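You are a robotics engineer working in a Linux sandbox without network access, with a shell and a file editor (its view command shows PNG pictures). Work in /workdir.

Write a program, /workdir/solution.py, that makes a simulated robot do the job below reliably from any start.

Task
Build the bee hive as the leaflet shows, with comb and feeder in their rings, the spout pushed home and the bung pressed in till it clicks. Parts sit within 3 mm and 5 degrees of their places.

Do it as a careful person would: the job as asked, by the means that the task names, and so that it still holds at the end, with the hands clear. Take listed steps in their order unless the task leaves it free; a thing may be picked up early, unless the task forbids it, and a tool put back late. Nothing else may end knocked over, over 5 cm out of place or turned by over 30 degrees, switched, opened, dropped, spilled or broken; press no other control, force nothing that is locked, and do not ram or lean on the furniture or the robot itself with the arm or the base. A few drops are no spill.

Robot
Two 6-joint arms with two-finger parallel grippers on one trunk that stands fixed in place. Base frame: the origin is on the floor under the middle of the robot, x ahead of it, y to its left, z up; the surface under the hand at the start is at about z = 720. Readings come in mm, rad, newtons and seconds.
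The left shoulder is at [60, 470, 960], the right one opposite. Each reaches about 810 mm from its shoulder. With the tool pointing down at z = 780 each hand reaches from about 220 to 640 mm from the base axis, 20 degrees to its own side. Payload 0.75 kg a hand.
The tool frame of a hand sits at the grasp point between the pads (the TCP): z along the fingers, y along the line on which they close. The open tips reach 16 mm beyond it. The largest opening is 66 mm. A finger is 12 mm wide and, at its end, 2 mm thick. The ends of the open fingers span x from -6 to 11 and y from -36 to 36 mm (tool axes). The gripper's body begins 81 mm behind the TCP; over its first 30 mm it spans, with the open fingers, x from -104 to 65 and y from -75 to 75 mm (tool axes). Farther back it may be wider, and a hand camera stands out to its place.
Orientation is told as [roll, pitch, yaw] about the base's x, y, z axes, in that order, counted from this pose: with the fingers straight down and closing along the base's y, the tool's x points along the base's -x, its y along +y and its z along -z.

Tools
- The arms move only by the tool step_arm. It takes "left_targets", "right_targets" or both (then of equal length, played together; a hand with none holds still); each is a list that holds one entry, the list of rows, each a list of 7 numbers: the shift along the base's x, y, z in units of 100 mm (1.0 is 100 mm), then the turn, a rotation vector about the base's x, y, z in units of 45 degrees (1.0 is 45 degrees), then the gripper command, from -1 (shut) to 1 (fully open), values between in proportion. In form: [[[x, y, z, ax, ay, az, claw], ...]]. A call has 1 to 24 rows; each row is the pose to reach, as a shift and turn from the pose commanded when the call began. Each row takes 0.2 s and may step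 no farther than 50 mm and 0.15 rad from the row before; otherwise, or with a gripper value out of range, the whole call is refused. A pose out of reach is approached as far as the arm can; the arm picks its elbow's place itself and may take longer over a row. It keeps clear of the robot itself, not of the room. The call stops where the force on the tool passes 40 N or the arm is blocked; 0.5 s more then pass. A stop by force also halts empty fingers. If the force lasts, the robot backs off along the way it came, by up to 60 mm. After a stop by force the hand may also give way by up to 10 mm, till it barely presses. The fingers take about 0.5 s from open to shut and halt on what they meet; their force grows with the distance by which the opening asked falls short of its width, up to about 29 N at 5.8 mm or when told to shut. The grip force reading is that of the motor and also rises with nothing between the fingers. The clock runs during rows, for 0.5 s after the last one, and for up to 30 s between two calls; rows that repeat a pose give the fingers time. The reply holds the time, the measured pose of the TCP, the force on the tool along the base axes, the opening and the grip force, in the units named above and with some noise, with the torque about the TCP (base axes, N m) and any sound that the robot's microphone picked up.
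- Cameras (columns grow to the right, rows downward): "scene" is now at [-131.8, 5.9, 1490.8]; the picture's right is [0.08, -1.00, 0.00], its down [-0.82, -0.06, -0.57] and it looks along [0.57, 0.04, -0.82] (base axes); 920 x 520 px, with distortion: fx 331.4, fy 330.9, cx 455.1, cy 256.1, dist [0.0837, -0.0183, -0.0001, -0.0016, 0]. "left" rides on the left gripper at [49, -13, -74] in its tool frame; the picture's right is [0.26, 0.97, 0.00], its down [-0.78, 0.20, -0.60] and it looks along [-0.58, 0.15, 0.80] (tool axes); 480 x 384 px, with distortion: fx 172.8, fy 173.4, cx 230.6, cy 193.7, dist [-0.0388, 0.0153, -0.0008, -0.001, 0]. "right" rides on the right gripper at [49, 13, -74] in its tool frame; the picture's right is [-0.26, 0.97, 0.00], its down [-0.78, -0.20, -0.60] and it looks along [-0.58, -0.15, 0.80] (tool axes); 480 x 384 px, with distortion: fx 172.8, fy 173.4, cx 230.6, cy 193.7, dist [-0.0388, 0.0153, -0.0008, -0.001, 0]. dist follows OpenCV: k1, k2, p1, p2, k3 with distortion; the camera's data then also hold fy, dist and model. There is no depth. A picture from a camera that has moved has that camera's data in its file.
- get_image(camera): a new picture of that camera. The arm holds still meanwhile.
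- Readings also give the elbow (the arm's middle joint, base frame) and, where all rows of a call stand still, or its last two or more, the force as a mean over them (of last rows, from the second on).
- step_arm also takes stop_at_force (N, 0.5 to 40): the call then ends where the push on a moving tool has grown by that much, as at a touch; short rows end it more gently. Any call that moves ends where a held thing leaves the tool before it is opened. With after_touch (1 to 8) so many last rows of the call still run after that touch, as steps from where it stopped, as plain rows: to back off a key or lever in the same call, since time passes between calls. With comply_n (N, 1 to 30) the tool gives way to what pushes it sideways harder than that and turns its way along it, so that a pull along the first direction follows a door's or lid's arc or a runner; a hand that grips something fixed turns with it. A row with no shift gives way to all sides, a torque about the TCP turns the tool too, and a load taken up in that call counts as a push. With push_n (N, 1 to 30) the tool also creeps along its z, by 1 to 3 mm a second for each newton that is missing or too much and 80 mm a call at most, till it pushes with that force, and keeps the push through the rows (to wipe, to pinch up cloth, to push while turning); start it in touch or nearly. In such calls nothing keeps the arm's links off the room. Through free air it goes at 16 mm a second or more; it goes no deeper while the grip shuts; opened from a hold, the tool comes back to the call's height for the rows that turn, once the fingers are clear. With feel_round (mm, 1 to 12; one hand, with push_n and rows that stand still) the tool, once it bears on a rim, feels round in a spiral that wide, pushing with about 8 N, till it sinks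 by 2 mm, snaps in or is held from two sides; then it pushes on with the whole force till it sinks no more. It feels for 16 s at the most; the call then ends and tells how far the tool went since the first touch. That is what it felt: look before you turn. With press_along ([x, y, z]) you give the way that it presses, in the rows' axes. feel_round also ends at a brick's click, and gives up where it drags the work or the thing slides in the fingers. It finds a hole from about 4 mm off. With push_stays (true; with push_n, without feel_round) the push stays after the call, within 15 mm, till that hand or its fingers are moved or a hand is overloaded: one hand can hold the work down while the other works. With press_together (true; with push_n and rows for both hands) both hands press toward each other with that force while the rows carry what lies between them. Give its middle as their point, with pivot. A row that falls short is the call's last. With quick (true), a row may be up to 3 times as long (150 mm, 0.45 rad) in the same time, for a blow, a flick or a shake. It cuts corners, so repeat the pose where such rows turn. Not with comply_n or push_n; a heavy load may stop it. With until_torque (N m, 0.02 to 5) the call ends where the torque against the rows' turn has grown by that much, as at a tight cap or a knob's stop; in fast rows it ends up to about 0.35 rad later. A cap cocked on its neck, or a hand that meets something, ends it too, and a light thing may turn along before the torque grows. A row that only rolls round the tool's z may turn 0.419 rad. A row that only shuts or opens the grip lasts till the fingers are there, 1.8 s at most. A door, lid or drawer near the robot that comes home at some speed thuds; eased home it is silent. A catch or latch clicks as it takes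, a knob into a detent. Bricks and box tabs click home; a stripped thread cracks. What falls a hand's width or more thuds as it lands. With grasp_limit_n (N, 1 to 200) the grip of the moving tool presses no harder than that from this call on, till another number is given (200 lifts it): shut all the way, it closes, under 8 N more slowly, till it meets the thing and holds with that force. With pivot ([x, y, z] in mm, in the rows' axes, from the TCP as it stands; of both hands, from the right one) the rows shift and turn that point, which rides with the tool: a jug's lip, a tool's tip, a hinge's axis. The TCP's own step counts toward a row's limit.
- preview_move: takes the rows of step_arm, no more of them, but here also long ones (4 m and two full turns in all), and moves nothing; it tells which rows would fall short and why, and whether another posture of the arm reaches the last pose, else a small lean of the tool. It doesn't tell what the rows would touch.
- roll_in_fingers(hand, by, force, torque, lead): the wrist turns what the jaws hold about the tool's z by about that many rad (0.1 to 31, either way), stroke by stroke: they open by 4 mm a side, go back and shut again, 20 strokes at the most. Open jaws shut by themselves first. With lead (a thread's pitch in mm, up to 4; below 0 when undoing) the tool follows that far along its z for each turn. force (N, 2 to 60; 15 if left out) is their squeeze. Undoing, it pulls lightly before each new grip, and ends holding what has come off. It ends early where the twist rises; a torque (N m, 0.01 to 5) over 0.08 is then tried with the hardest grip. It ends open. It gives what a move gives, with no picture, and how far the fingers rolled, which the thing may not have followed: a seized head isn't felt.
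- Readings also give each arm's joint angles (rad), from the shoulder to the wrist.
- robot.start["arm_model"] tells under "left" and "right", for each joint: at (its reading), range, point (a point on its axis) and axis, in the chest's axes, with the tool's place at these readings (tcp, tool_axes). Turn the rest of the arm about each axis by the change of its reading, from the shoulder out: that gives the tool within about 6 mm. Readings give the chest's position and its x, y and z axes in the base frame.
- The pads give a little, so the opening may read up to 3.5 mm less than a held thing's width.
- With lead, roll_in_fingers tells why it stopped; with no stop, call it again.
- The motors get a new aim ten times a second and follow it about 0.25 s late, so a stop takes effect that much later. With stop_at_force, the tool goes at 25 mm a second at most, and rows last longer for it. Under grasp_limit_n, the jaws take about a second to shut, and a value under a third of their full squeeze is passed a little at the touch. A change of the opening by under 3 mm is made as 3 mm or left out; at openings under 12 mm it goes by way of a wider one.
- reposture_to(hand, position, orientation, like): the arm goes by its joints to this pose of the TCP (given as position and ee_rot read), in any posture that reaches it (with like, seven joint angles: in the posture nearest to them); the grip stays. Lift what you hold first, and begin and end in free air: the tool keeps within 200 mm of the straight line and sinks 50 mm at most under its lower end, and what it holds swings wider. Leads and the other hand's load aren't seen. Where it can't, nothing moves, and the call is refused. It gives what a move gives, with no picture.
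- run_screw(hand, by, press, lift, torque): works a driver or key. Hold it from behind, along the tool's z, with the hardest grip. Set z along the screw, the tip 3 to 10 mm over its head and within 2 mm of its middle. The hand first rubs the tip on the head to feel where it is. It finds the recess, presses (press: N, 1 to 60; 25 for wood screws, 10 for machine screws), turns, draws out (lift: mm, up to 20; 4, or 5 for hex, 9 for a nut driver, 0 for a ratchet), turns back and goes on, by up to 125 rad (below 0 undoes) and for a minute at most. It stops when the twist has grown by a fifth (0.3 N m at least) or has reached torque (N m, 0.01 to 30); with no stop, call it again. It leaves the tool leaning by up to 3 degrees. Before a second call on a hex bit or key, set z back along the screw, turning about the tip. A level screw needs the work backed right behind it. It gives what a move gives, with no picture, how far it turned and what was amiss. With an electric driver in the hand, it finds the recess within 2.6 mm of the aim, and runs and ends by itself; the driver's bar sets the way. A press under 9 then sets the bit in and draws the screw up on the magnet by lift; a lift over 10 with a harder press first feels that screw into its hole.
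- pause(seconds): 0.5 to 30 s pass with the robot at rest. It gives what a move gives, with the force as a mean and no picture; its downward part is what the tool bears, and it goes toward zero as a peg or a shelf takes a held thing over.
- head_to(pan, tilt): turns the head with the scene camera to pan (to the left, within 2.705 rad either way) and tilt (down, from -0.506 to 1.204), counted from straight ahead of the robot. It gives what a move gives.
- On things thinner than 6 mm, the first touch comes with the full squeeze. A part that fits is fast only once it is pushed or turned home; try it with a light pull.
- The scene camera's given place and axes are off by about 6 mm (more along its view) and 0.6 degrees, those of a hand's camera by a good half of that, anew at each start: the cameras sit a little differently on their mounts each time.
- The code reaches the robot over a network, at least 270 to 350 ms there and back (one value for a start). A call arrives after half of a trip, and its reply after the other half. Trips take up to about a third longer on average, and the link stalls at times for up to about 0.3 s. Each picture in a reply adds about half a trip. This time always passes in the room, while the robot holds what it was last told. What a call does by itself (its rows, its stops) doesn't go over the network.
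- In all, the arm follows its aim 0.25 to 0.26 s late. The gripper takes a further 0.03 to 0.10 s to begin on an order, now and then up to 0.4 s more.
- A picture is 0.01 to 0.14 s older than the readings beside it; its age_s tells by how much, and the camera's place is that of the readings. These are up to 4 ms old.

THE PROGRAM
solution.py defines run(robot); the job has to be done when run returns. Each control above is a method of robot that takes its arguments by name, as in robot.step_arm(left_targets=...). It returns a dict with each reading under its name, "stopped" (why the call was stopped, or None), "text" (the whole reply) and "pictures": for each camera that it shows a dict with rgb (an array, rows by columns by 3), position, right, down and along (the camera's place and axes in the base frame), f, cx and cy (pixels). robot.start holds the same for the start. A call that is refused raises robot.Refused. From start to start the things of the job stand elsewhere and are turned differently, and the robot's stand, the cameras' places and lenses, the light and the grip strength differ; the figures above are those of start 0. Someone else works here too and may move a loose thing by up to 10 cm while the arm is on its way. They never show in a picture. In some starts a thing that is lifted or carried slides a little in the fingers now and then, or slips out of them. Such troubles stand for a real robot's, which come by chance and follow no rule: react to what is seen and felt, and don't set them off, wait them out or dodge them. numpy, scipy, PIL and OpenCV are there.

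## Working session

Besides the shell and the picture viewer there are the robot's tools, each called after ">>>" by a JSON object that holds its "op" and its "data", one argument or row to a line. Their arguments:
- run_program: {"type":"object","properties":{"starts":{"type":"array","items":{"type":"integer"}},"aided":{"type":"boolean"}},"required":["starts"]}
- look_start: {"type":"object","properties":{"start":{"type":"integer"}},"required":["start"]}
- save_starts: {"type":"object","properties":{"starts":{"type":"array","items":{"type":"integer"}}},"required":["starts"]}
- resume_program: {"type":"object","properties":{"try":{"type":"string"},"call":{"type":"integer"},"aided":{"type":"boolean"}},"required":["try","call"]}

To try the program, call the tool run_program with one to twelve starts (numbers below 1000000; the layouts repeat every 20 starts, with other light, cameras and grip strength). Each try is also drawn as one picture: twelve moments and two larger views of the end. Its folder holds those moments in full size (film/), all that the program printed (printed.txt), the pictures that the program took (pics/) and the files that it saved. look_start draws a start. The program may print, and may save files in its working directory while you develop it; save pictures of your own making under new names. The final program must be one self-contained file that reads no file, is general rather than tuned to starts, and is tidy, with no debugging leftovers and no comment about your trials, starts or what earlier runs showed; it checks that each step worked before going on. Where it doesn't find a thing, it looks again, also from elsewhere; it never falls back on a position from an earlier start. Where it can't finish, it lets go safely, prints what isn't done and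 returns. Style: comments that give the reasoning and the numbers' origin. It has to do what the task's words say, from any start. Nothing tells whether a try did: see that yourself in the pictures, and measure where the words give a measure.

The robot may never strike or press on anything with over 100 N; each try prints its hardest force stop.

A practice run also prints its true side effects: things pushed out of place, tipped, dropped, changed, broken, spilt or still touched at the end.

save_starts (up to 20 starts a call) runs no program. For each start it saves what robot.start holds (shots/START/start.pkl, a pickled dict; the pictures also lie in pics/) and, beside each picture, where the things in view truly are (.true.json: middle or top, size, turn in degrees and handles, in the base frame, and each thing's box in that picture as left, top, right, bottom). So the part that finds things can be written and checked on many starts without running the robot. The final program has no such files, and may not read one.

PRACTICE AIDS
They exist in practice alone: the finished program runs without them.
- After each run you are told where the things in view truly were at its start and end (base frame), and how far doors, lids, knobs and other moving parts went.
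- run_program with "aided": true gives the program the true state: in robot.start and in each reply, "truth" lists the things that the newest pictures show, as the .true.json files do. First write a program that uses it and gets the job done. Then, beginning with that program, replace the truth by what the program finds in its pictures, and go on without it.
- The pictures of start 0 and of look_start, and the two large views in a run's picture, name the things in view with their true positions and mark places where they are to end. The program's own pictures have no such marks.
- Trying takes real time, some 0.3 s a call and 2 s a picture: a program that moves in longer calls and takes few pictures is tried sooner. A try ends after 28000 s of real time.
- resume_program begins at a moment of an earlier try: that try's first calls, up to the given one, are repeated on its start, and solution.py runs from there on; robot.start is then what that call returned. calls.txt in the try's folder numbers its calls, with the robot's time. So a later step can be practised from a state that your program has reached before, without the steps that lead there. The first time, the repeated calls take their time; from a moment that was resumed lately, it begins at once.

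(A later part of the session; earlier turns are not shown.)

```bash
cd /workdir; cat src/e_world.py
```

```text
# ---------------------------------------------------------------- the estimate

# The joints read wrong by an offset that stays, chiefly in the wrist (the 2 to 6
# degrees of the robot's data), and by a wobble that changes with posture and load.
OFFSET = np.array([0.6, 0.6, 0.6, 3.0, 3.0, 3.0]) * DEG
WOBBLE = np.array([0.03, 0.04, 0.04, 0.07, 0.07, 0.07]) * DEG
GOOD_SCORE = 0.3        # edges times colour; chance matches stay below 0.25
GOOD_FIT = 0.36         # share of edges met; chance fits on wood grain stay below 0.3


class World:
    """A Kalman filter over a tree of frames: tools, cameras and parts.

    Each frame but the tools has a parent (None is the base), a pose in it, and
    six states for a twist of that pose. A held part hangs on its tool, a built
    one on the floor, so a picture of any of them tells about all that it rides on.
    """

    def __init__(self):
        blocks = [f'{side} {kind}' for side in SIDES for kind in ('offset', 'wobble', 'camera')]
        blocks += ['scene camera', *SHAPES]
        self.slot = {name: slice(6 * i, 6 * i + 6) for i, name in enumerate(blocks)}
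        self.P = np.zeros((6 * len(blocks),) * 2)
        self.parent, self.local, self.errors = {}, {}, {}
        self.q, self.opening = {}, {}
        for side in SIDES:
            for kind, sigma in (('offset', OFFSET), ('wobble', WOBBLE)):
                self.errors[f'{side} {kind}'] = np.zeros(6)
                self.loosen(f'{side} {kind}', np.diag(sigma ** 2))

    def parts(self):
        return [name for name in SHAPES if name in self.local]

    def error(self, side):
        return self.errors[f'{side} offset'] + self.errors[f'{side} wobble']

    def joints(self, side):
        return self.q[side] + self.error(side)

    def read(self, side, q):
        """Takes new joint readings. The wobble is renewed over some 0.3 rad of travel."""
        keep = np.exp(-np.abs(q - self.q.get(side, q)).max() / 0.3)
        self.q[side], name = q, f'{side} wobble'
        self.errors[name] *= keep
        self.P[self.slot[name]] *= keep
        self.P[:, self.slot[name]] *= keep
        self.loosen(name, (1 - keep ** 2) * np.diag(WOBBLE ** 2))

    def locate(self, name):
        """A frame's pose, and its twist about the base's origin by each state."""
        if name is None or name in SIDES:
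            T, J = np.eye(4), np.zeros((6, len(self.P)))
            if name:
                T = forward(name, self.joints(name))
                for kind in ('offset', 'wobble'):
                    J[:, self.slot[f'{name} {kind}']] = jacobian(name, self.joints(name))
            return T, J
        T, J = self.locate(self.parent[name])
        T = T @ self.local[name]
        J[:, self.slot[name]] += adjoint(T)
        return T, J

    def pose(self, name):
        return self.locate(name)[0]

    def relative(self, a, b):
        """The pose of b in a, and the twist of b in its own frame by each state."""
        (A, JA), (B, JB) = self.locate(a), self.locate(b)
        return inv(A) @ B, adjoint(inv(B)) @ (JB - JA)

    def doubt(self, a, b):
        J = self.relative(a, b)[1]
        return J @ self.P @ J.T

    def loosen(self, name, covariance):
        self.P[self.slot[name], self.slot[name]] += covariance

    def put(self, name, parent, T, covariance):
        """Forgets what was known of a frame and starts it anew."""
        self.parent[name], self.local[name] = parent, T
        self.P[self.slot[name]] = self.P[:, self.slot[name]] = 0
        self.loosen(name, covariance)

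    def attach(self, name, parent, covariance):
        """Hangs a part on another frame, where it is now."""
        A = np.eye(len(self.P))
        self.local[name], A[self.slot[name]] = self.relative(parent, name)
        self.parent[name], self.P = parent, A @ self.P @ A.T
        self.loosen(name, covariance)

    def update(self, measure, R, gate=np.inf):
        """Takes in measure() = (residual, its Jacobian), unless it is too unlikely."""
        total = np.zeros(len(self.P))
        for _ in range(3):
            residual, H = measure()
            innovation = residual + H @ total
            weight = np.linalg.inv(H @ self.P @ H.T + R)
            if not total.any() and innovation @ weight @ innovation > gate:
                return False
            K = self.P @ H.T @ weight
            step = K @ innovation - total
            total += step
            for name in self.errors:
                self.errors[name] += step[self.slot[name]]
            for name in self.local:
                self.local[name] = self.local[name] @ nudge(step[self.slot[name]])
        A = np.eye(len(self.P)) - K @ H
        self.P = A @ self.P @ A.T + K @ R @ K.T
        return True

    def footprint(self, name):
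        return self.pose(name) @ inv(SHAPES[name].rest)

    def area(self):
        """Corners of the table's area that holds the kit: the boards and a margin."""
        if not all(board in self.local for board in BOARDS):
            return np.array([270.0, -680]), np.array([720.0, 680])
        centres = np.array([self.pose(board)[:2, 3] for board in BOARDS])
        x = centres[:, 0].mean()
        return (np.array([x - 205, centres[:, 1].min() - 350]),
                np.array([x + 215, centres[:, 1].max() + 350]))

    def ground(self, name, F):
        """The height at which a part with this footprint stands level, else None."""
        shape = SHAPES[name]
        if name in BOARDS:
            return TABLE_Z
        centre = apply(F @ shape.rest, shape.centre)
        skin = apply(F @ shape.rest, shape.skin)
        for board in set(BOARDS) & set(self.local):
            inside = (150, 155) - np.abs(apply(inv(self.pose(board)), np.vstack([centre, skin]))[:, :2])
            if inside[0].min() > 10:
                return TABLE_Z + BOARD_H
            if inside.min(1).max() > -5:
                return None     # it may hang over the board's edge
        return TABLE_Z

    def stand(self, name):
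        """Takes in that a loose part stands level on the table or on a board."""
        height = self.ground(name, self.footprint(name))
        sigma = np.array([0.2, 0.15 * DEG, 0.15 * DEG])
        if height is None:
            height, sigma = TABLE_Z + BOARD_H / 2, np.array([3, 4 * DEG, 4 * DEG])

        def measure():
            F, J = self.footprint(name), self.locate(name)[1]
            rise = np.r_[Z, np.cross(F[:3, 3], Z)] @ J
            return np.r_[height - F[2, 3], np.cross(F[:3, 2], Z)[:2]], np.vstack([rise, J[3:5]])

        return self.update(measure, np.diag(sigma ** 2), gate=30)

    def groups(self, leave_out=(), margin=0):
        """Groups for Solids of all parts and arms but the named ones."""
        groups = [(self.pose(name), SHAPES[name].solids)
                  for name in self.parts() if name not in leave_out]
        for side in SIDES:
            if side not in leave_out:
                groups += arm_solids(side, self.joints(side), self.opening[side], margin)
        return groups

    def sight(self, picture, name):
        view = inv(self.pose(f'{picture.camera} camera'))
        # A board lies under the other parts, and a misplaced one would hide their feet.
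        groups = self.groups((name, *BOARDS), margin=1.5)
        blockers = Solids([(view @ T, rows) for T, rows in groups])
        return Sight(picture, SHAPES.get(name, FINGERTIPS), blockers)

    def track(self, picture, name):
        """Fits a part near its expected pose and takes that in; tells whether it could.

        Given a hand's name it fits the open fingertips, which places that hand's camera.
        """
        camera, sight = f'{picture.camera} camera', self.sight(picture, name)
        shape = sight.shape
        T, doubt = self.relative(camera, name)[0], self.doubt(camera, name)
        centre = apply(T, shape.centre)
        about = adjoint(shift(*-shape.centre))
        sigma = np.sqrt((about @ doubt @ about.T).diagonal())
        reach = 3 * sigma[:3].max() * picture.K[0, 0] / norm(centre)
        starts = [T] + (sight.hunt(T, doubt + spread(0.1, 0.1), int(min(reach, 45))) if reach > 3 else [])
        T, information, pull, met = max((sight.fit(U, 4 * doubt + spread(0.5, 0.5)) for U in starts),
                                        key=lambda fit: fit[3] * min(1, 3 * sight.edges(fit[0])[1]))
        if (met < GOOD_FIT and sight.match(T, 0)[0] < GOOD_SCORE) or sight.edges(T)[1] < 0.2:
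            return False
        if self.parent.get(name, name) is None and picture.camera in SIDES:
            T, information, pull = self.untwin(sight, name, T, information, pull)
        R = np.linalg.inv(information + np.linalg.inv(spread(200, 200)))
        pull = R @ pull

        def measure():
            expected, J = self.relative(camera, name)
            return twist(inv(expected) @ T) + pull, J

        # However many edges there are, blur and shading shift them all by a part of
        # a pixel. That much doubt stays across the view, and in proportion along it.
        bias = (0.15 if picture.camera in SIDES else 0.4) * norm(centre) / picture.K[0, 0]
        depth = np.r_[T[:3, :3].T @ centre, 0 * Z] * bias / shape.radius
        R += spread(bias, bias / shape.radius / DEG) + np.outer(depth, depth)
        if name in SIDES:       # the fingertips' own outline is known no better than this
            R += spread(0.4, 0.3)
        return self.update(measure, R, gate=35)

    def untwin(self, sight, name, T, information, pull):
        """Turns a part round if its pegs or its entrance show better that way."""
        shape = SHAPES[name]
        twins = [shift(*shape.centre) @ turn(Z, angle) @ shift(*-shape.centre) for angle in shape.twins]
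        score, twin = max(((sight.match(T @ twin, 0)[0], twin) for twin in twins),
                          key=first, default=(0, None))
        if score <= 1.03 * sight.match(T, 0)[0]:
            return T, information, pull
        A = np.eye(len(self.P))
        A[self.slot[name], self.slot[name]] = adjoint(inv(twin))
        self.local[name], self.P = self.local[name] @ twin, A @ self.P @ A.T
        return sight.fit(T @ twin, spread(3, 3), (2, 1.5))[:3]

    def search(self, picture, name, around=None, radius=np.inf):
        """Looks for a part standing on the table. Gives (score, footprint), best first."""
        shape, sight = SHAPES[name], self.sight(picture, name)
        camera = self.pose(f'{picture.camera} camera')
        view, height = inv(camera), TABLE_Z + (name not in BOARDS) * BOARD_H / 2
        middle = apply(shape.rest, shape.centre)
        taken = [(inv(self.pose(other)), SHAPES[other]) for other in self.parts()
                 if other != name and (other in BOARDS) == (name in BOARDS)]
        low, high = self.area()

        def footprint(spot, yaw):
            return shift(*spot[:2], height) @ turn(Z, yaw) @ shift(*-middle[:2], 0)

        def attempt(spot, yaw, reach):
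            score, T = sight.match(view @ footprint(spot, yaw) @ shape.rest, reach)
            ray = camera[:3, :3] @ apply(T, shape.centre)
            spot = camera[:3, 3] + ray * (height + middle[2] - camera[2, 3]) / ray[2]
            gaps = [norm(np.maximum(np.abs(apply(into, spot) - other.centre) - other.half, 0))
                    for into, other in taken]
            free = min(gaps, default=np.inf) > 0.5 * shape.radius
            return score * (free and (low < spot[:2]).all() and (spot[:2] < high).all()), spot, yaw

        # Within a tile of a ninth of the camera's height the perspective hardly
        # changes, so there the part's picture can simply be shifted about.
        tile = max(20, (camera[2, 3] - height) / 9)
        found = []
        for spot in grid(*map(np.arange, low, high + tile / 2, (tile, tile)), [height + middle[2]]):
            seen = apply(view, spot)
            if not picture.within(picture.pixels(seen)) or seen[2] < 0.5 * norm(seen):
                continue
            if around is not None and norm(spot[:2] - around[:2]) > radius + tile:
                continue
            reach = int(min(0.65 * tile * picture.K[0, 0] / seen[2], 30))
            T = view @ footprint(spot, shape.yaws[0]) @ shape.rest
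            if sight.evidence(T, reach)[1].max() > 0.25:
                found.append(max((attempt(spot, yaw, reach) for yaw in shape.yaws), key=first))
        found.sort(key=first, reverse=True)
        steps = (-5, -2.5, 0, 2.5, 5) if len(shape.yaws) > 1 else (0,)
        results = []
        for _, spot, yaw in found[:8]:
            _, spot, yaw = max((attempt(spot, yaw + step, 4) for step in steps), key=first)
            score, spot, yaw = max((attempt(spot, yaw + twin, 1) for twin in (0, *shape.twins)), key=first)
            results.append((score, footprint(spot, yaw)))
        return sorted(results, key=first, reverse=True)
```

```bash
cd /workdir; cat src/f_rig.py
```

```text
# ---------------------------------------------------------------- moving

STIFFNESS = np.array([120, 190, 190, 90, 90, 60]) * 1e3     # N mm per rad of lag
ROOM = 15.0     # mm kept between a travelling hand and everything else
PARK = {side: shift(280, SHOULDER[side][1], 1080) @ DOWN for side in SIDES}


def other_side(side):
    return SIDES[side == 'left']


def slack(side, q):
    """Sag and play of the joints, in rad.

    At rest the command minus the reading is the sag plus or minus the play, by
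    the way the joint last moved. Both grow with the weight that a joint bears.
    """
    load = (norm(links(side, q)[0][3, :2] - SHOULDER[side][:2]) / 550) ** 2
    return (np.array([0, -5 - 15 * load, -12 - 4 * load, 0, 3, 0]) * 1e-3,
            np.array([5.5, 4 + 11 * load, 7, 2.3, 1.5, 3.3]) * 1e-3)


def strain(q):
    """How awkward a posture is; inf near a joint's stop, the stretched arm or wrist."""
    if q is None or q[2] < 0.62 or q[4] < 0.25:
        return np.inf
    if (np.minimum(q - JOINT_RANGE[0], JOINT_RANGE[1] - q) < 0.12).any():
        return np.inf
    return (2 * max(0, 0.95 - q[2]) + max(0, 0.6 - q[4]) + max(0, q[4] - 1.8)
            + 0.15 * q[3] ** 2 + 0.04 * q[5] ** 2)


def raised(side, T, rise):
    """The pose lifted, and drawn in as far as keeps the wrist within 585 mm."""
    T = shift(0, 0, rise) @ T
    wrist = T[:3, 3] - T[:3, 2] * WRIST_TO_TCP - SHOULDER[side]
    excess = norm(wrist[:2]) - np.sqrt(max(585 ** 2 - wrist[2] ** 2, 0))
    return shift(*-unit(wrist[:2]) * np.clip(excess, 0, rise), 0) @ T


def distance_apart(A, B):
    """mm between two poses, a rad counting as the 300 mm of a row's limits."""
    x = twist(inv(A) @ B)
    return max(norm(x[:3]), 300 * norm(x[3:]))


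def straight(side, A, B, step):
    """Postures along the straight line from A (left out) to B; None if one is out of reach."""
    n = int(np.ceil(distance_apart(A, B) / step + 1e-6))
    path = [inverse(side, between(A, B, k / n)) for k in range(1, n + 1)]
    return None if any(q is None for q in path) else path


def sweep(side, qa, qb, step):
    """Postures from qa (left out) to qb, evenly in the joints, at most step apart."""
    poses = [forward(side, q) for q in np.linspace(qa, qb, 7)]
    longest = 6.2 * max(map(distance_apart, poses, poses[1:]))
    n = int(np.ceil(max(longest, 250 * np.abs(qb - qa).max()) / step + 1e-6))
    return list(np.linspace(qa, qb, n + 1)[1:])


class Rig:
    """The robot together with the estimate. Poses and postures here are true ones."""

    def __init__(self, robot):
        self.robot, self.world = robot, World()
        self.asked = dict.fromkeys(SIDES, FULL_OPENING)
        self.aim, self.trim, self.mount = {}, {}, {}
        self.take(robot.start)
        for side in SIDES:
            q = self.world.q[side]
            # aim is the commanded posture, trim the part of the lag that slack() misses.
            self.aim[side], self.trim[side] = q + slack(side, q)[0], np.zeros(6)
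            self.mount[side] = inv(forward(side, q)) @ Picture(side, robot.start['pictures'][side]).told
            self.world.put(f'{side} camera', side, self.mount[side], spread(3, 0.3))

    def take(self, reply):
        """Takes in a reply. Its tool poses are finer than its joint angles."""
        self.reply = reply
        for side in SIDES:
            roll, pitch, yaw = reply[f'{side}_ee_rot']
            T = pose(rot(Z * yaw) @ rot(Y * pitch) @ rot(X * roll), reply[f'{side}_position'])
            q, coarse = inverse(side, T @ DOWN), np.delete(reply[f'{side}_joint angles'], 2)
            self.world.read(side, coarse if q is None or np.abs(q - coarse).max() > 0.03 else q)
            self.world.opening[side] = reply[f'{side}_opening']

    def picture(self, camera):
        picture = Picture(camera, self.robot.get_image(camera=camera)['pictures'][camera])
        picture.prepare()
        if camera in SIDES:     # the arm may have crept since its last reading
            q = inverse(camera, picture.told @ inv(self.mount[camera]))
            if q is not None and np.abs(q - self.world.q[camera]).max() < 0.05:
                self.world.read(camera, q)
        return picture

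    def held(self, side):
        return next((name for name, parent in self.world.parent.items()
                     if parent == side and name in SHAPES), None)

    # -- clearance

    def obstacles(self, side, leave_out=(), more=()):
        """All that this hand and its load must keep off."""
        (_, right), (back, left) = self.world.area()
        room = [box(-500, 1500, -1500, 1500, 0, TABLE_Z),
                box(-500, 190, -1500, 1500, 0, 840),                # the robot's platform
                box(back + 10, 1500, -1500, 1500, 0, 1000),         # the leaflet
                box(0, 1500, right - 50, -1500, 0, 1010),           # neighbours' things
                box(0, 1500, left + 50, 1500, 0, 1010)]
        room += [post(*shoulder[:2], 110, 0, 1010) for shoulder in SHOULDER.values()]
        groups = self.world.groups((side, self.held(side), *leave_out))
        return Solids(groups + [(np.eye(4), room)] + list(more))

    def clearance(self, side, path, obstacles, opening=None, load=None):
        """The least room along a path; load holds further points in the tool's frame."""
        points, extra = hand_points(self.world.opening[side] if opening is None else opening)
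        least = np.inf
        for q in path:
            joints, _, T = links(side, q)
            forearm = np.linspace(joints[2], joints[3], 7)
            least = min(least, (obstacles.distance(apply(T, points)) - extra).min(),
                        obstacles.distance(forearm, 120).min() - 45)
            if load is not None:
                least = min(least, obstacles.distance(apply(T, load)).min())
            if least < 0:
                break
        return least

    def load(self, side):
        name = self.held(side)
        return apply(self.world.local[name], SHAPES[name].skin) if name else None

    # -- commands

    def command(self, side, commands, hold=0, **options):
        """Plays commanded postures as rows. A stop ends it with a Setback."""
        rows = []
        for q in commands:
            rows += sweep(side, rows[-1] if rows else self.aim[side], q, 44)
        rows += rows[-1:] * hold
        claw = 2 * self.asked[side] / FULL_OPENING - 1
        while rows:
            chunk, rows, A = rows[:24], rows[24:], forward(side, self.aim[side])
            poses = [forward(side, q) for q in chunk]
            targets = [np.r_[(T[:3, 3] - A[:3, 3]) / 100,
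                             rotvec(T[:3, :3] @ A[:3, :3].T) / (45 * DEG), claw].tolist() for T in poses]
            self.take(self.robot.step_arm(**{f'{side}_targets': [targets]}, **options))
            self.aim[side] = chunk[-1]
            short = distance_apart(poses[-1], forward(side, self.world.q[side])) > 60
            if self.reply['stopped'] or short:
                self.aim[side] = self.world.q[side]     # as the robot does after a stop
                raise Setback(f'the {side} arm stopped: {self.reply["stopped"] or "out of reach"}')

    def drive(self, side, path, free=True, hold=0):
        """Follows postures, one a row, each joint's command leading by its sag and play.

        Where nothing can hold the hand back (free), the lag that remains mends the trim.
        """
        start = q = self.world.q[side]
        sag, play = slack(side, q)
        way = np.clip((self.aim[side] - q - sag - self.trim[side]) / play, -1, 1)
        commands = []
        for target in path - self.world.error(side):
            moves = np.abs(target - q) > 4e-4
            way = np.where(moves, np.sign(target - q), way)
            if not commands:    # all joints take up their play first, to set off together
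                commands.append(q + sag + self.trim[side] + way * play)
            self.trim[side] *= np.exp(-np.abs(target - q).max())
            q = np.where(moves, target, q)
            sag, play = slack(side, q)
            commands.append(q + sag + self.trim[side] + way * play)
        self.command(side, commands, hold)
        if free:
            self.trim[side] += 0.4 * (q - self.world.q[side]) * (q != start)

    def grip(self, side, opening, force=200):
        self.asked[side] = opening
        self.command(side, [self.aim[side]], hold=2, grasp_limit_n=force)

    def slide(self, side, T, step=12, free=True):
        """Moves the tool straight to T, by step mm a row."""
        path = straight(side, self.world.pose(side), T, step)
        if path is None or np.abs(np.diff([self.world.joints(side)] + path, axis=0)).max() > 1:
            raise Setback(f'the {side} arm cannot go straight there')
        self.drive(side, path, free, hold=1)

    def lift(self, side, rise):
        self.slide(side, raised(side, self.world.pose(side), rise))

    def settle(self, side, T, point, tolerance=(0.4, 0.4, 1.5), axes=np.eye(3)):
        """Brings a point that rides on the tool to where it is with the tool at T.

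        The tolerances hold along the given axes. Every move of the three big joints
        ends about a millimetre at random, so as few of them as possible take part,
        and the wrist does the rest at the price of a slight tilt.
        """
        scale = np.r_[tolerance, [0.6 * DEG] * 3]
        turned = np.kron(np.eye(2), axes.T) / scale[:, None]
        aim = apply(T @ inv(self.world.pose(side)), point)
        on_tool = apply(inv(T), aim)
        for _ in range(6):
            now, q = self.world.pose(side), self.world.joints(side)
            error = turned @ np.r_[aim - apply(now, on_tool), rotvec(T[:3, :3] @ now[:3, :3].T)]
            if np.abs(error).max() < 1:
                return True
            J = turned @ jacobian(side, q, apply(now, on_tool))
            options = []
            for big in itertools.product((False, True), repeat=3):
                used = np.array(big + (True,) * 3)
                step = np.zeros(6)
                step[used] = np.linalg.lstsq(J[:, used], error, rcond=None)[0]
                options.append((norm(error - J @ step) ** 2 + 1.0 * sum(big), step))
            self.drive(side, [q + min(options, key=first)[1]], hold=1)
        return False

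    def travel(self, side, goal, opening=None):
        """Goes to a posture by the lowest way that keeps clear: up, across and down."""
        if opening is not None:
            self.asked[side] = opening
        start, load, obstacles = self.world.joints(side), self.load(side), self.obstacles(side)
        span = max(self.asked[side], self.world.opening[side])
        A, B = forward(side, start), forward(side, goal)
        step = 30 if self.held(side) else 42
        ends = [self.clearance(side, [q], obstacles, span, load) for q in (start, goal)]
        park = inverse(side, PARK[side])
        for vias, level in itertools.product(([], [park]), (0, 30, 60, 100, 150, 210, 280)):
            rises = [max(0, min(A[2, 3], B[2, 3]) + level - T[2, 3]) for T in (A, B)]
            up, down = (straight(side, T, raised(side, T, rise), step) if rise else []
                        for T, rise in zip((A, B), rises))
            if up is None or down is None:
                continue
            up, down = [start] + up, down[::-1] + [goal]
            if max(np.abs(np.diff(leg, axis=0)).max(initial=0) for leg in (up, down)) > 0.6:
                continue
            stops = [up[-1], *vias, down[0]]
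            across = [q for a, b in zip(stops, stops[1:]) for q in sweep(side, a, b, step)]
            if (self.clearance(side, across, obstacles, span, load) >= min(ROOM, max(ends) - 2, level + min(ends) - 2)
                    and all(self.clearance(side, leg, obstacles, span, load) >= min(ROOM, end - 2)
                            for leg, end in zip((up, down), ends))):
                return self.drive(side, up[1:] + across + down[1:], hold=1)
        raise Setback(f'no clear way for the {side} arm')

    def park(self, side):
        if distance_apart(self.world.pose(side), PARK[side]) > 60:
            self.travel(side, inverse(side, PARK[side]))

    def viewpoint(self, side, target, distances, azimuths, elevations, cost, more=(), room=25):
        """A free posture whose camera has the target in sight, clear of the fingers.

        The azimuths are those of the camera as seen from the target. cost(q, azimuth)
        adds the caller's wishes; more holds groups that will stand in the way.
        """
        mount = self.world.local[f'{side} camera']
        look = mount[:3, :3] @ unit(np.array([0, -0.4, 1]))     # the picture's upper half
        options = []
        for (i, distance), azimuth, (k, elevation) in itertools.product(
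                enumerate(distances), azimuths, enumerate(elevations)):
            out = (turn(Z, azimuth) @ turn(Y, -elevation))[:3, 0]
            eye = target + distance * out
            for roll in range(0, 360, 20):
                R = rot(out * roll * DEG) @ aligning(look, -out)
                q = inverse(side, pose(R, eye - R @ mount[:3, 3]))
                if strain(q) < np.inf:
                    options.append((strain(q) + cost(q, azimuth) + 0.4 * (i + k), q, eye))
        obstacles, between_us = self.obstacles(side, more=more), self.obstacles(side)
        for _, q, eye in sorted(options, key=first):
            if (not between_us.hide((target + 0.35 * (eye - target))[None], eye)[0]
                    and self.clearance(side, [q], obstacles, FULL_OPENING) >= room):
                return q
        return None
```

```bash
cd /workdir; cat src/g_job.py
```

```text
# ---------------------------------------------------------------- the job

def seat_at(z):
    return shift(0, 0, FLOOR_H + z)


# Where each part belongs, in the floor's frame and in the leaflet's order. The
# frames are 60, 45, 40 and 40 high, and a honey frame's bottom is 5 thick.
SEATS = {
    'comb': seat_at(0),
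    'blue frame': seat_at(0),
    'spout': seat_at(HOLE_Z) @ shift(0, SPOUT_SHANK - HALF, 0) @ turn(X, 90),
    'green frame': seat_at(60),
    'first yellow frame': seat_at(105),
    'second yellow frame': seat_at(145),
    'feeder': seat_at(150),
    'lid': seat_at(185),
    'bung': seat_at(185 + LID_H - BUNG_SHANK),
}
# How far over its seat a part first meets the ring, the pegs or the hole.
GUIDE = dict.fromkeys(SEATS, PEG_H) | {'comb': 4, 'feeder': 4, 'bung': BUNG_SHANK}
LEANS = range(-50, 51, 10)
FOUND = 0.2     # the least search score that is worth a closer look


def grasp(point, azimuth, lean):
    """The tool's pose with the spot 8 mm behind the fingertips at this point.

    It leans about the line on which the fingers close, so the pads stay upright.
    """
    return shift(*point) @ turn(Z, azimuth) @ turn(Y, lean) @ DOWN @ shift(-FINGER_X, 0, -8)


def grasps(name):
    """The ways to hold a part, in its own frame, and its width between the pads."""
    if name == 'lid':       # by a batten, the tips 2.5 mm over the plate
        return [grasp((0, y, LID_H + 10.5), azimuth, lean)
                for y in (-49.3, 49.3) for azimuth in (0, 180) for lean in LEANS], 16.5
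    if name == 'floor':     # by the ring's wall, only to drag it; the tips rest on the plate
        return [turn(Z, angle) @ grasp((0, 29.4, FLOOR_H + 8 + 0.08 * abs(lean)), azimuth, lean)
                for angle in range(0, 360, 20) for azimuth in (0, 180) for lean in LEANS[3:-3]], 4
    if name == 'spout':     # from behind by its rear half, leaving the shank free
        return [inv(SHAPES[name].rest) @ grasp((-15, 0, 13), azimuth, sign * lean)
                for azimuth, sign in ((0, -1), (180, 1)) for lean in (35, 45, 55)], 22
    if SHAPES[name].round:
        z, width = {'comb': (14, 48), 'feeder': (19, 33), 'bung': (23, 27.6)}[name]
        return [grasp((0, 0, z), azimuth, lean) for azimuth in range(0, 360, 20) for lean in LEANS], width
    z = SHAPES[name].edges[:, 2].max() - PEG_H - 18     # by a wall; a peg fits between the pads
    return [turn(Z, wall) @ grasp((0, -PEG_X, z), azimuth, lean)
            for wall in (0, 90, 180, 270) for azimuth in (0, 180) for lean in LEANS], HALF - INNER


def alike(name, T):
    """The poses in which a part is as well placed as in T."""
    if name in ('blue frame', 'spout', 'floor'):
        return [T]
    return [T @ turn(Z, angle) for angle in range(0, 360, 20 if SHAPES[name].round else 180)]


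def miss(name, T, goal):
    """By how many mm and degrees a part in the pose T misses the goal."""
    errors = []
    for target in [goal] if SHAPES[name].round else alike(name, goal):
        D = inv(target) @ T
        angle = np.arccos(min(D[2, 2], 1)) if SHAPES[name].round else norm(rotvec(D[:3, :3]))
        errors.append((angle / DEG, D[:3, 3]))
    degrees, offset = min(errors, key=first)
    return offset, degrees


class Job(Rig):

    def __init__(self, robot):
        super().__init__(robot)
        self.built = []
        self.views = 0

    # -- finding the parts

    def loose(self):
        return [name for name in SHAPES if name not in BOARDS and self.world.parent.get(name) is None]

    def lay_out(self, name, F):
        self.world.put(name, None, F @ SHAPES[name].rest, spread((12, 12, 5), (4, 4, 6)))

    def overview(self):
        """Parks the arms and brings the layout up to date from the scene camera."""
        world = self.world
        for side in SIDES:
            self.park(side)
        picture = self.picture('scene')
        if 'scene camera' not in world.local:
            world.put('scene camera', None, picture.told, spread(6, 0.6))
        new = []
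        for name in SHAPES:
            if world.parent.get(name) or (name == 'floor' and self.built):
                continue
            score = 0
            if name in world.local:
                sight, T = world.sight(picture, name), world.relative('scene camera', name)[0]
                score = sight.match(T, 2)[0]
                if score > 1.3 * FOUND or sight.edges(T)[1] < 0.6:
                    continue
            found = world.search(picture, name)
            if found and found[0][0] > max(FOUND, 1.5 * score):
                self.lay_out(name, found[0][1])
                new.append(name)
        for name in new:
            world.stand(name)
            world.track(picture, name)

    def spot(self, picture, name):
        """Finds a loose part in a hand's picture, also if it has been moved."""
        world = self.world
        if world.track(picture, name):
            return True
        for score, F in world.search(picture, name, world.pose(name)[:3, 3], 130)[:3]:
            before = copy.deepcopy(world.__dict__)
            self.lay_out(name, F)
            if score > FOUND and world.stand(name) and world.track(picture, name):
                return True
            world.__dict__ = before
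        return False

    def inspect(self, name, side):
        """Looks at a loose part from near by; at a frame from its front or back."""
        world, shape = self.world, SHAPES[name]
        for _ in range(3):
            T = world.pose(name)
            yaw = heading(T[:3, 0])
            azimuths = range(0, 360, 30)
            if name == 'blue frame':
                azimuths = [yaw + a + b for a in (-90, 90) for b in (-35, 0, 35)]
            # Rolling the wrist from view to view sets its errors apart from the camera's.
            self.views += 1
            roll, twirl = (0, 1.3, -1.3)[self.views % 3], (0.5, -0.5)[self.views % 2]
            q = self.viewpoint(side, apply(T, shape.centre), np.array([130, 165, 210]) + shape.radius,
                               azimuths, (55, 45) if name == 'blue frame' else (60, 75, 45),
                               lambda q, _: 0.4 * abs(q[5] - roll) + 0.5 * abs(q[3] - twirl),
                               room=25 + 3 * np.sqrt(world.doubt(None, side)[:3, :3].trace() / 3))
            if q is None:
                break
            self.travel(side, q, FULL_OPENING)
            if not self.spot(self.picture(side), name):
                break
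            D = inv(T) @ world.pose(name)
            if name != 'blue frame' or (abs(D[0, 0]) > 0.8 and norm(D[:3, 3]) < 30):
                return
        raise Setback(f'the {name} is not where it seemed to be')

    def nearer_side(self, name):
        middle = np.mean(self.world.area(), 0)[1]
        return 'left' if self.world.pose(name)[1, 3] > middle else 'right'

    def survey(self):
        """Finds all parts. Seeing each from near by also calibrates the arms."""
        self.take(self.robot.head_to(pan=0.0, tilt=0.8))
        for side in SIDES:
            self.world.track(self.picture(side), side)
        self.overview()
        for side in SIDES:
            for name in self.loose():
                if name == 'floor' or self.nearer_side(name) == side:
                    self.inspect(name, side)
            self.park(side)

    # -- taking hold

    def plan(self, name, goals, rise, sides=SIDES):
        """The hand and grasp that serve best both where the part is and at one of the goals."""
        here, (choices, width) = self.world.pose(name), grasps(name)
        options = []
        for side, (index, G) in itertools.product(sides, enumerate(choices)):
            T = here @ G
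            take = [inverse(side, A) for A in (T, T @ shift(0, 0, -25), T @ shift(0, 0, -55))]
            cost = max(map(strain, take)) + 1.5 * (1 + T[2, 2])
            for goal in goals if cost < np.inf else ():
                give = [inverse(side, shift(0, 0, z) @ goal @ G) for z in (0, rise)]
                options.append((cost + max(map(strain, give)), side, index, take, give, goal))
        obstacles = {side: self.obstacles(side, [name]) for side in sides}
        itself = Solids([(here, SHAPES[name].solids)])
        good, room_here = [], {}
        for cost, side, index, take, give, goal in sorted(options, key=first):
            if cost == np.inf or (good and cost > min(good, key=first)[0]):
                break
            if (side, index) not in room_here:
                room_here[side, index] = min(
                    self.clearance(side, take, obstacles[side], min(width + 20, FULL_OPENING)),
                    self.clearance(side, take[:1], itself, width + 20) + 4)
            room = room_here[side, index]
            if room > 3:
                room = min(room, self.clearance(side, give, obstacles[side], width + 12))
            if room > 3:
                good.append((cost + 0.1 * max(0, 9 - room), side, choices[index], goal))
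        if not good:
            raise Setback(f'no way to grasp the {name}')
        return min(good, key=first)[1:]

    def close_on(self, side, name, G, width, force=200):
        """Goes to the grasp G, looking at the part last thing, and shuts the fingers."""
        world, back = self.world, shift(0, 0, -55)
        self.travel(side, inverse(side, world.pose(name) @ G @ back), min(width + 20, FULL_OPENING))
        planned = world.pose(name)
        world.loosen(name, spread((1, 1, 0), (0, 0, 0.5)) if name != 'spout' else spread(0.5, 1))
        if not self.spot(self.picture(side), name):
            raise Setback(f'the {name} is not where it was')
        T = world.pose(name) @ G
        if distance_apart(T, planned @ G) > 25:
            raise Setback(f'the {name} has been moved')
        self.slide(side, T @ shift(0, 0, -24))
        self.settle(side, T @ shift(0, 0, -24), world.pose(side)[:3, 3], (1.5, 1.5, 3))
        if name == 'floor':     # its ring is so low that the tips have to feel the plate
            self.slide(side, shift(0, 0, -2) @ T, 6, free=False)
        else:
            self.slide(side, T, 8)
            self.settle(side, T, world.pose(side)[:3, 3], (1.2, 1.2, 1.5))
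        self.grip(side, 0, force)
        if not max(width - 6, 1) < world.opening[side] < width + 3:
            world.loosen(name, spread(5, 3))
            raise Setback(f'the fingers missed the {name}')

    def pick(self, side, name, G):
        self.close_on(side, name, G, grasps(name)[1])
        self.world.attach(name, side, spread(2, 2))
        self.lift(side, 25)

    def let_go(self, side, name, parent, rise=35):
        self.grip(side, min(grasps(name)[1] + 12, FULL_OPENING))
        self.world.attach(name, parent, spread(2, 2))
        self.lift(side, rise)

    def tool_for(self, side, name, goal):
        """The tool's pose that puts the held part at the goal."""
        world = self.world
        T = world.pose(name)
        if SHAPES[name].round:      # turn it about its own axis no more than the goal asks
            spin = heading((inv(goal) @ T)[:3, 0])
            goal = goal @ turn(Z, spin if abs(spin) < 15 else 0)
        return goal @ inv(world.local[name])

    # -- the floor

    def site(self):
        """Where the floor is to lie: between the boards, near the table's front edge.

        There both arms reach the top of the hive. The entrance faces the left
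        shoulder, so that this arm pushes the spout straight away from itself.
        """
        centre = np.mean([self.world.pose(board)[:3, 3] for board in BOARDS], 0) - 80 * X
        return shift(*centre[:2], TABLE_Z) @ turn(Z, heading(SHOULDER['left'] - centre) + 90)

    def free_spots(self, name, keep_off):
        """Footprints on level ground, away from the other parts and these points."""
        world, site = self.world, self.site()[:3, 3]
        others = Solids(world.groups((name, *BOARDS, *SIDES)))
        low, high = world.area()
        spots = []
        for point in grid(*map(np.arange, low + (70, 150), high - (110, 150), (15, 15)), [0]):
            heights = {world.ground(name, shift(*point + 12 * np.array([x, y, 0])))
                       for x in (-1, 1) for y in (-1, 1)}
            if len(heights) > 1 or None in heights:
                continue
            point[2] = heights.pop()
            room = min(others.distance(point[None] + 20 * Z, 200)[0], norm(keep_off - point).min() - 115)
            if room > SHAPES[name].radius + 8:
                spots.append((norm(point - site) - 4 * min(room, 70), shift(*point)))
        return [F for _, F in sorted(spots, key=first)]

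    def set_down(self, side, name, goal):
        world = self.world
        self.travel(side, inverse(side, shift(0, 0, 25) @ self.tool_for(side, name, goal)))
        world.track(self.picture(side), name)
        T = self.tool_for(side, name, goal)
        self.slide(side, shift(0, 0, 8) @ T)
        self.slide(side, shift(0, 0, -1) @ T, 4)
        self.let_go(side, name, None)
        world.stand(name)

    def clear_site(self):
        """Sets the small parts aside that lie in the floor's way or next to the site."""
        site = self.site()
        way = np.linspace(apply(self.world.pose('floor'), SHAPES['floor'].centre), site[:3, 3], 8)
        keep_off = np.vstack([way, apply(site, -45 * Y)])
        for name in ('feeder', 'bung', 'comb'):
            if norm(keep_off - self.world.pose(name)[:3, 3]).min() < 112 + SHAPES[name].radius:
                goals = [T for F in self.free_spots(name, keep_off)[:30:6] for T in alike(name, F)[::2]]
                side, G, goal = self.plan(name, goals, 25)
                self.park(other_side(side))
                self.pick(side, name, G)
                self.set_down(side, name, goal)

    def plan_drag(self, goal):
        """The hand, grasp and course that bring the floor nearest to the goal."""
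        world, shape = self.world, SHAPES['floor']
        here, middle = world.pose('floor'), shift(*shape.centre)
        A, B = here @ middle, goal @ middle
        way, angle = B[:3, 3] - A[:3, 3], wrap(heading(B[:3, 0]) - heading(A[:3, 0]))
        solids = Solids(world.groups(('floor', *SIDES)))
        skin = np.vstack([box_edges(solid, 12)[:, :3] for solid in shape.solids[2:]])
        choices, width = grasps('floor')
        turns = [angle * share for share in (1, 0.75, 0.5, 0.3, 0.15, 0)]
        turns += [-np.sign(angle) * step for step in (90, 60, 30)] if abs(angle) > 120 else []
        courses = []
        for share, degrees in itertools.product((1, 0.5, 0), turns):
            left = (1 - share) * norm(way) + min(abs(wrap(angle - degrees)), 170) * 0.9
            course = [shift(*share * way * min(1, 1.5 * s)) @ A @ turn(Z, degrees * s) @ inv(middle)
                      for s in np.linspace(0, 1, 13)]
            rooms = [solids.distance(apply(T, skin)).min() for T in course]
            if (share or degrees) and min(rooms) > min(5, rooms[0] - 0.5):
                courses.append((left, course))
        for _, course in sorted(courses, key=first):
            options = []
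            for side, G in itertools.product(SIDES, choices):
                if strain(inverse(side, here @ G @ shift(0, 0, -55))) < np.inf:
                    path = [inverse(side, T @ G) for T in course[::2]]
                    cost = max(map(strain, path))
                    if cost < 2 and np.abs(np.diff(path, axis=0)).max() < 0.9:
                        options.append((cost + 2 * (1 + G[2, 2]), side, G, path))
            for _, side, G, path in sorted(options, key=first)[:40]:
                if self.clearance(side, path, self.obstacles(side, ['floor']), width + 22) > 10:
                    return side, G, course
        raise Setback('no way to move the floor')

    def lay_floor(self):
        """Drags the floor to the site by a peg, in as many grasps as the turn takes."""
        world, goal = self.world, self.site()
        for _ in range(8):
            offset, degrees = miss('floor', world.pose('floor'), goal)
            if norm(offset) < 15 and degrees < 8:
                return
            side, G, course = self.plan_drag(goal)
            self.park(other_side(side))
            self.close_on(side, 'floor', G, 4)
            world.attach('floor', side, spread(2, 2))
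            poses = [shift(0, 0, -1) @ T @ G for T in course]
            self.drive(side, [q for A, B in zip(poses, poses[1:]) for q in straight(side, A, B, 25)], False, 1)
            self.grip(side, 22)
            world.attach('floor', None, spread(6, (3, 3, 8)))
            world.stand('floor')
            self.slide(side, world.pose(side) @ shift(0, 0, -60))
            if not self.spot(self.picture(side), 'floor'):
                raise Setback('the floor is not where it was dragged to')
        raise Setback('the floor does not get to its place')

    # -- stacking

    def see_hive(self, picture):
        """Fits the hive's parts that show well; tells whether any did."""
        world, seen = self.world, False
        for name in [name for name in ['floor'] + self.built if not SHAPES[name].round][::-1][:3]:
            T = world.relative(f'{picture.camera} camera', name)[0]
            if world.sight(picture, name).edges(T)[1] > 0.25:
                seen |= world.track(picture, name)
        return seen

    def see(self, side, name):
        picture = self.picture(side)
        return self.see_hive(picture), self.world.track(picture, name)

    def watch(self, side, name, goal, tools, elevations=(30, 40, 20)):
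        """Puts this hand's camera where it sees the part go in, clear of the other's poses."""
        worker, width = other_side(side), grasps(name)[1]
        more = [group for T in tools for group in arm_solids(worker, inverse(worker, T), width + 12)]
        more += [(shift(0, 0, z) @ goal, SHAPES[name].solids) for z in (0, 45)]
        target = apply(goal, SHAPES[name].centre)
        hand, skin = Solids(more[:3]), apply(goal, SHAPES[name].skin[::3])
        mount = self.world.local[f'{side} camera']

        def cost(q, _):
            return 2 * hand.hide(skin, (forward(side, q) @ mount)[:3, 3]).mean()

        q = self.viewpoint(side, target, (190, 220, 260), range(0, 360, 20), elevations, cost, more)
        if q is None:
            raise Setback(f'no view of the place for the {name}')
        self.travel(side, q, FULL_OPENING)

    def stack(self, name):
        """Takes a part and lowers it into its ring, onto its pegs or into its hole."""
        world = self.world
        hover = GUIDE[name] + 4
        above = {'blue frame': 45, 'feeder': 55}.get(name, hover + 15)
        side, G, goal = self.plan(name, alike(name, world.pose('floor') @ SEATS[name]), above)
        seat, watcher = inv(world.pose('floor')) @ goal, other_side(side)

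        def tool(rise):
            return shift(0, 0, rise) @ self.tool_for(side, name, world.pose('floor') @ seat)

        self.pick(side, name, G)
        self.watch(watcher, name, goal, [shift(0, 0, z) @ goal @ G for z in (hover, 0, above)],
                   (50, 60, 40) if name == 'feeder' else (30, 40, 20))
        self.travel(side, inverse(side, shift(0, 0, above) @ goal @ G))
        world.loosen(name, spread(2, 2))
        world.loosen('floor', spread((1, 1, 0), (0, 0, 0.5)))
        self.see(side, name)
        self.see(watcher, name)
        for _ in range(3):
            self.slide(side, tool(hover), 8)
            self.settle(side, tool(hover), world.pose(name)[:3, 3])
            self.see(watcher, name)
            self.settle(side, tool(hover), world.pose(name)[:3, 3])
            for rise in (GUIDE[name] / 2, -1):
                self.slide(side, tool(rise), 3, free=False)
                offset, degrees = miss(name, world.pose(name), world.pose('floor') @ seat)
                if offset[2] > rise + 3.5:
                    break
            world.loosen(name, spread(1.5, 1.5))
            world.loosen('floor', spread((1, 1, 0), (0, 0, 0.5)))
            self.see(watcher, name)
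            offset, degrees = miss(name, world.pose(name), world.pose('floor') @ seat)
            if offset[2] < GUIDE[name] - 2.5 and norm(offset[:2]) < 3:
                break
            self.slide(side, tool(hover + 5))
        else:
            raise Setback(f'the {name} does not go into its place')
        self.let_go(side, name, 'floor', above + 5)
        world.loosen('floor', spread((1, 1, 0), (0, 0, 0.5)))
        self.see(side, name)
        self.see(watcher, name)
        self.confirm(name)

    def confirm(self, name):
        offset, degrees = miss(name, self.world.local[name], SEATS[name])
        if name != 'bung' and (norm(offset) > 2.5 or degrees > 3):
            self.world.attach(name, None, spread(1, 1))
            raise Setback(f'the {name} is {norm(offset):.1f} mm and {degrees:.0f} degrees off')
        self.built.append(name)

    def steps(self):
        return [self.survey, self.clear_site, self.lay_floor] + [
            functools.partial(self.stack, name) for name in SEATS if name != 'spout']


def run(robot):
    job = Job(robot)
    for step in job.steps():
        step()
        job.overview()
```

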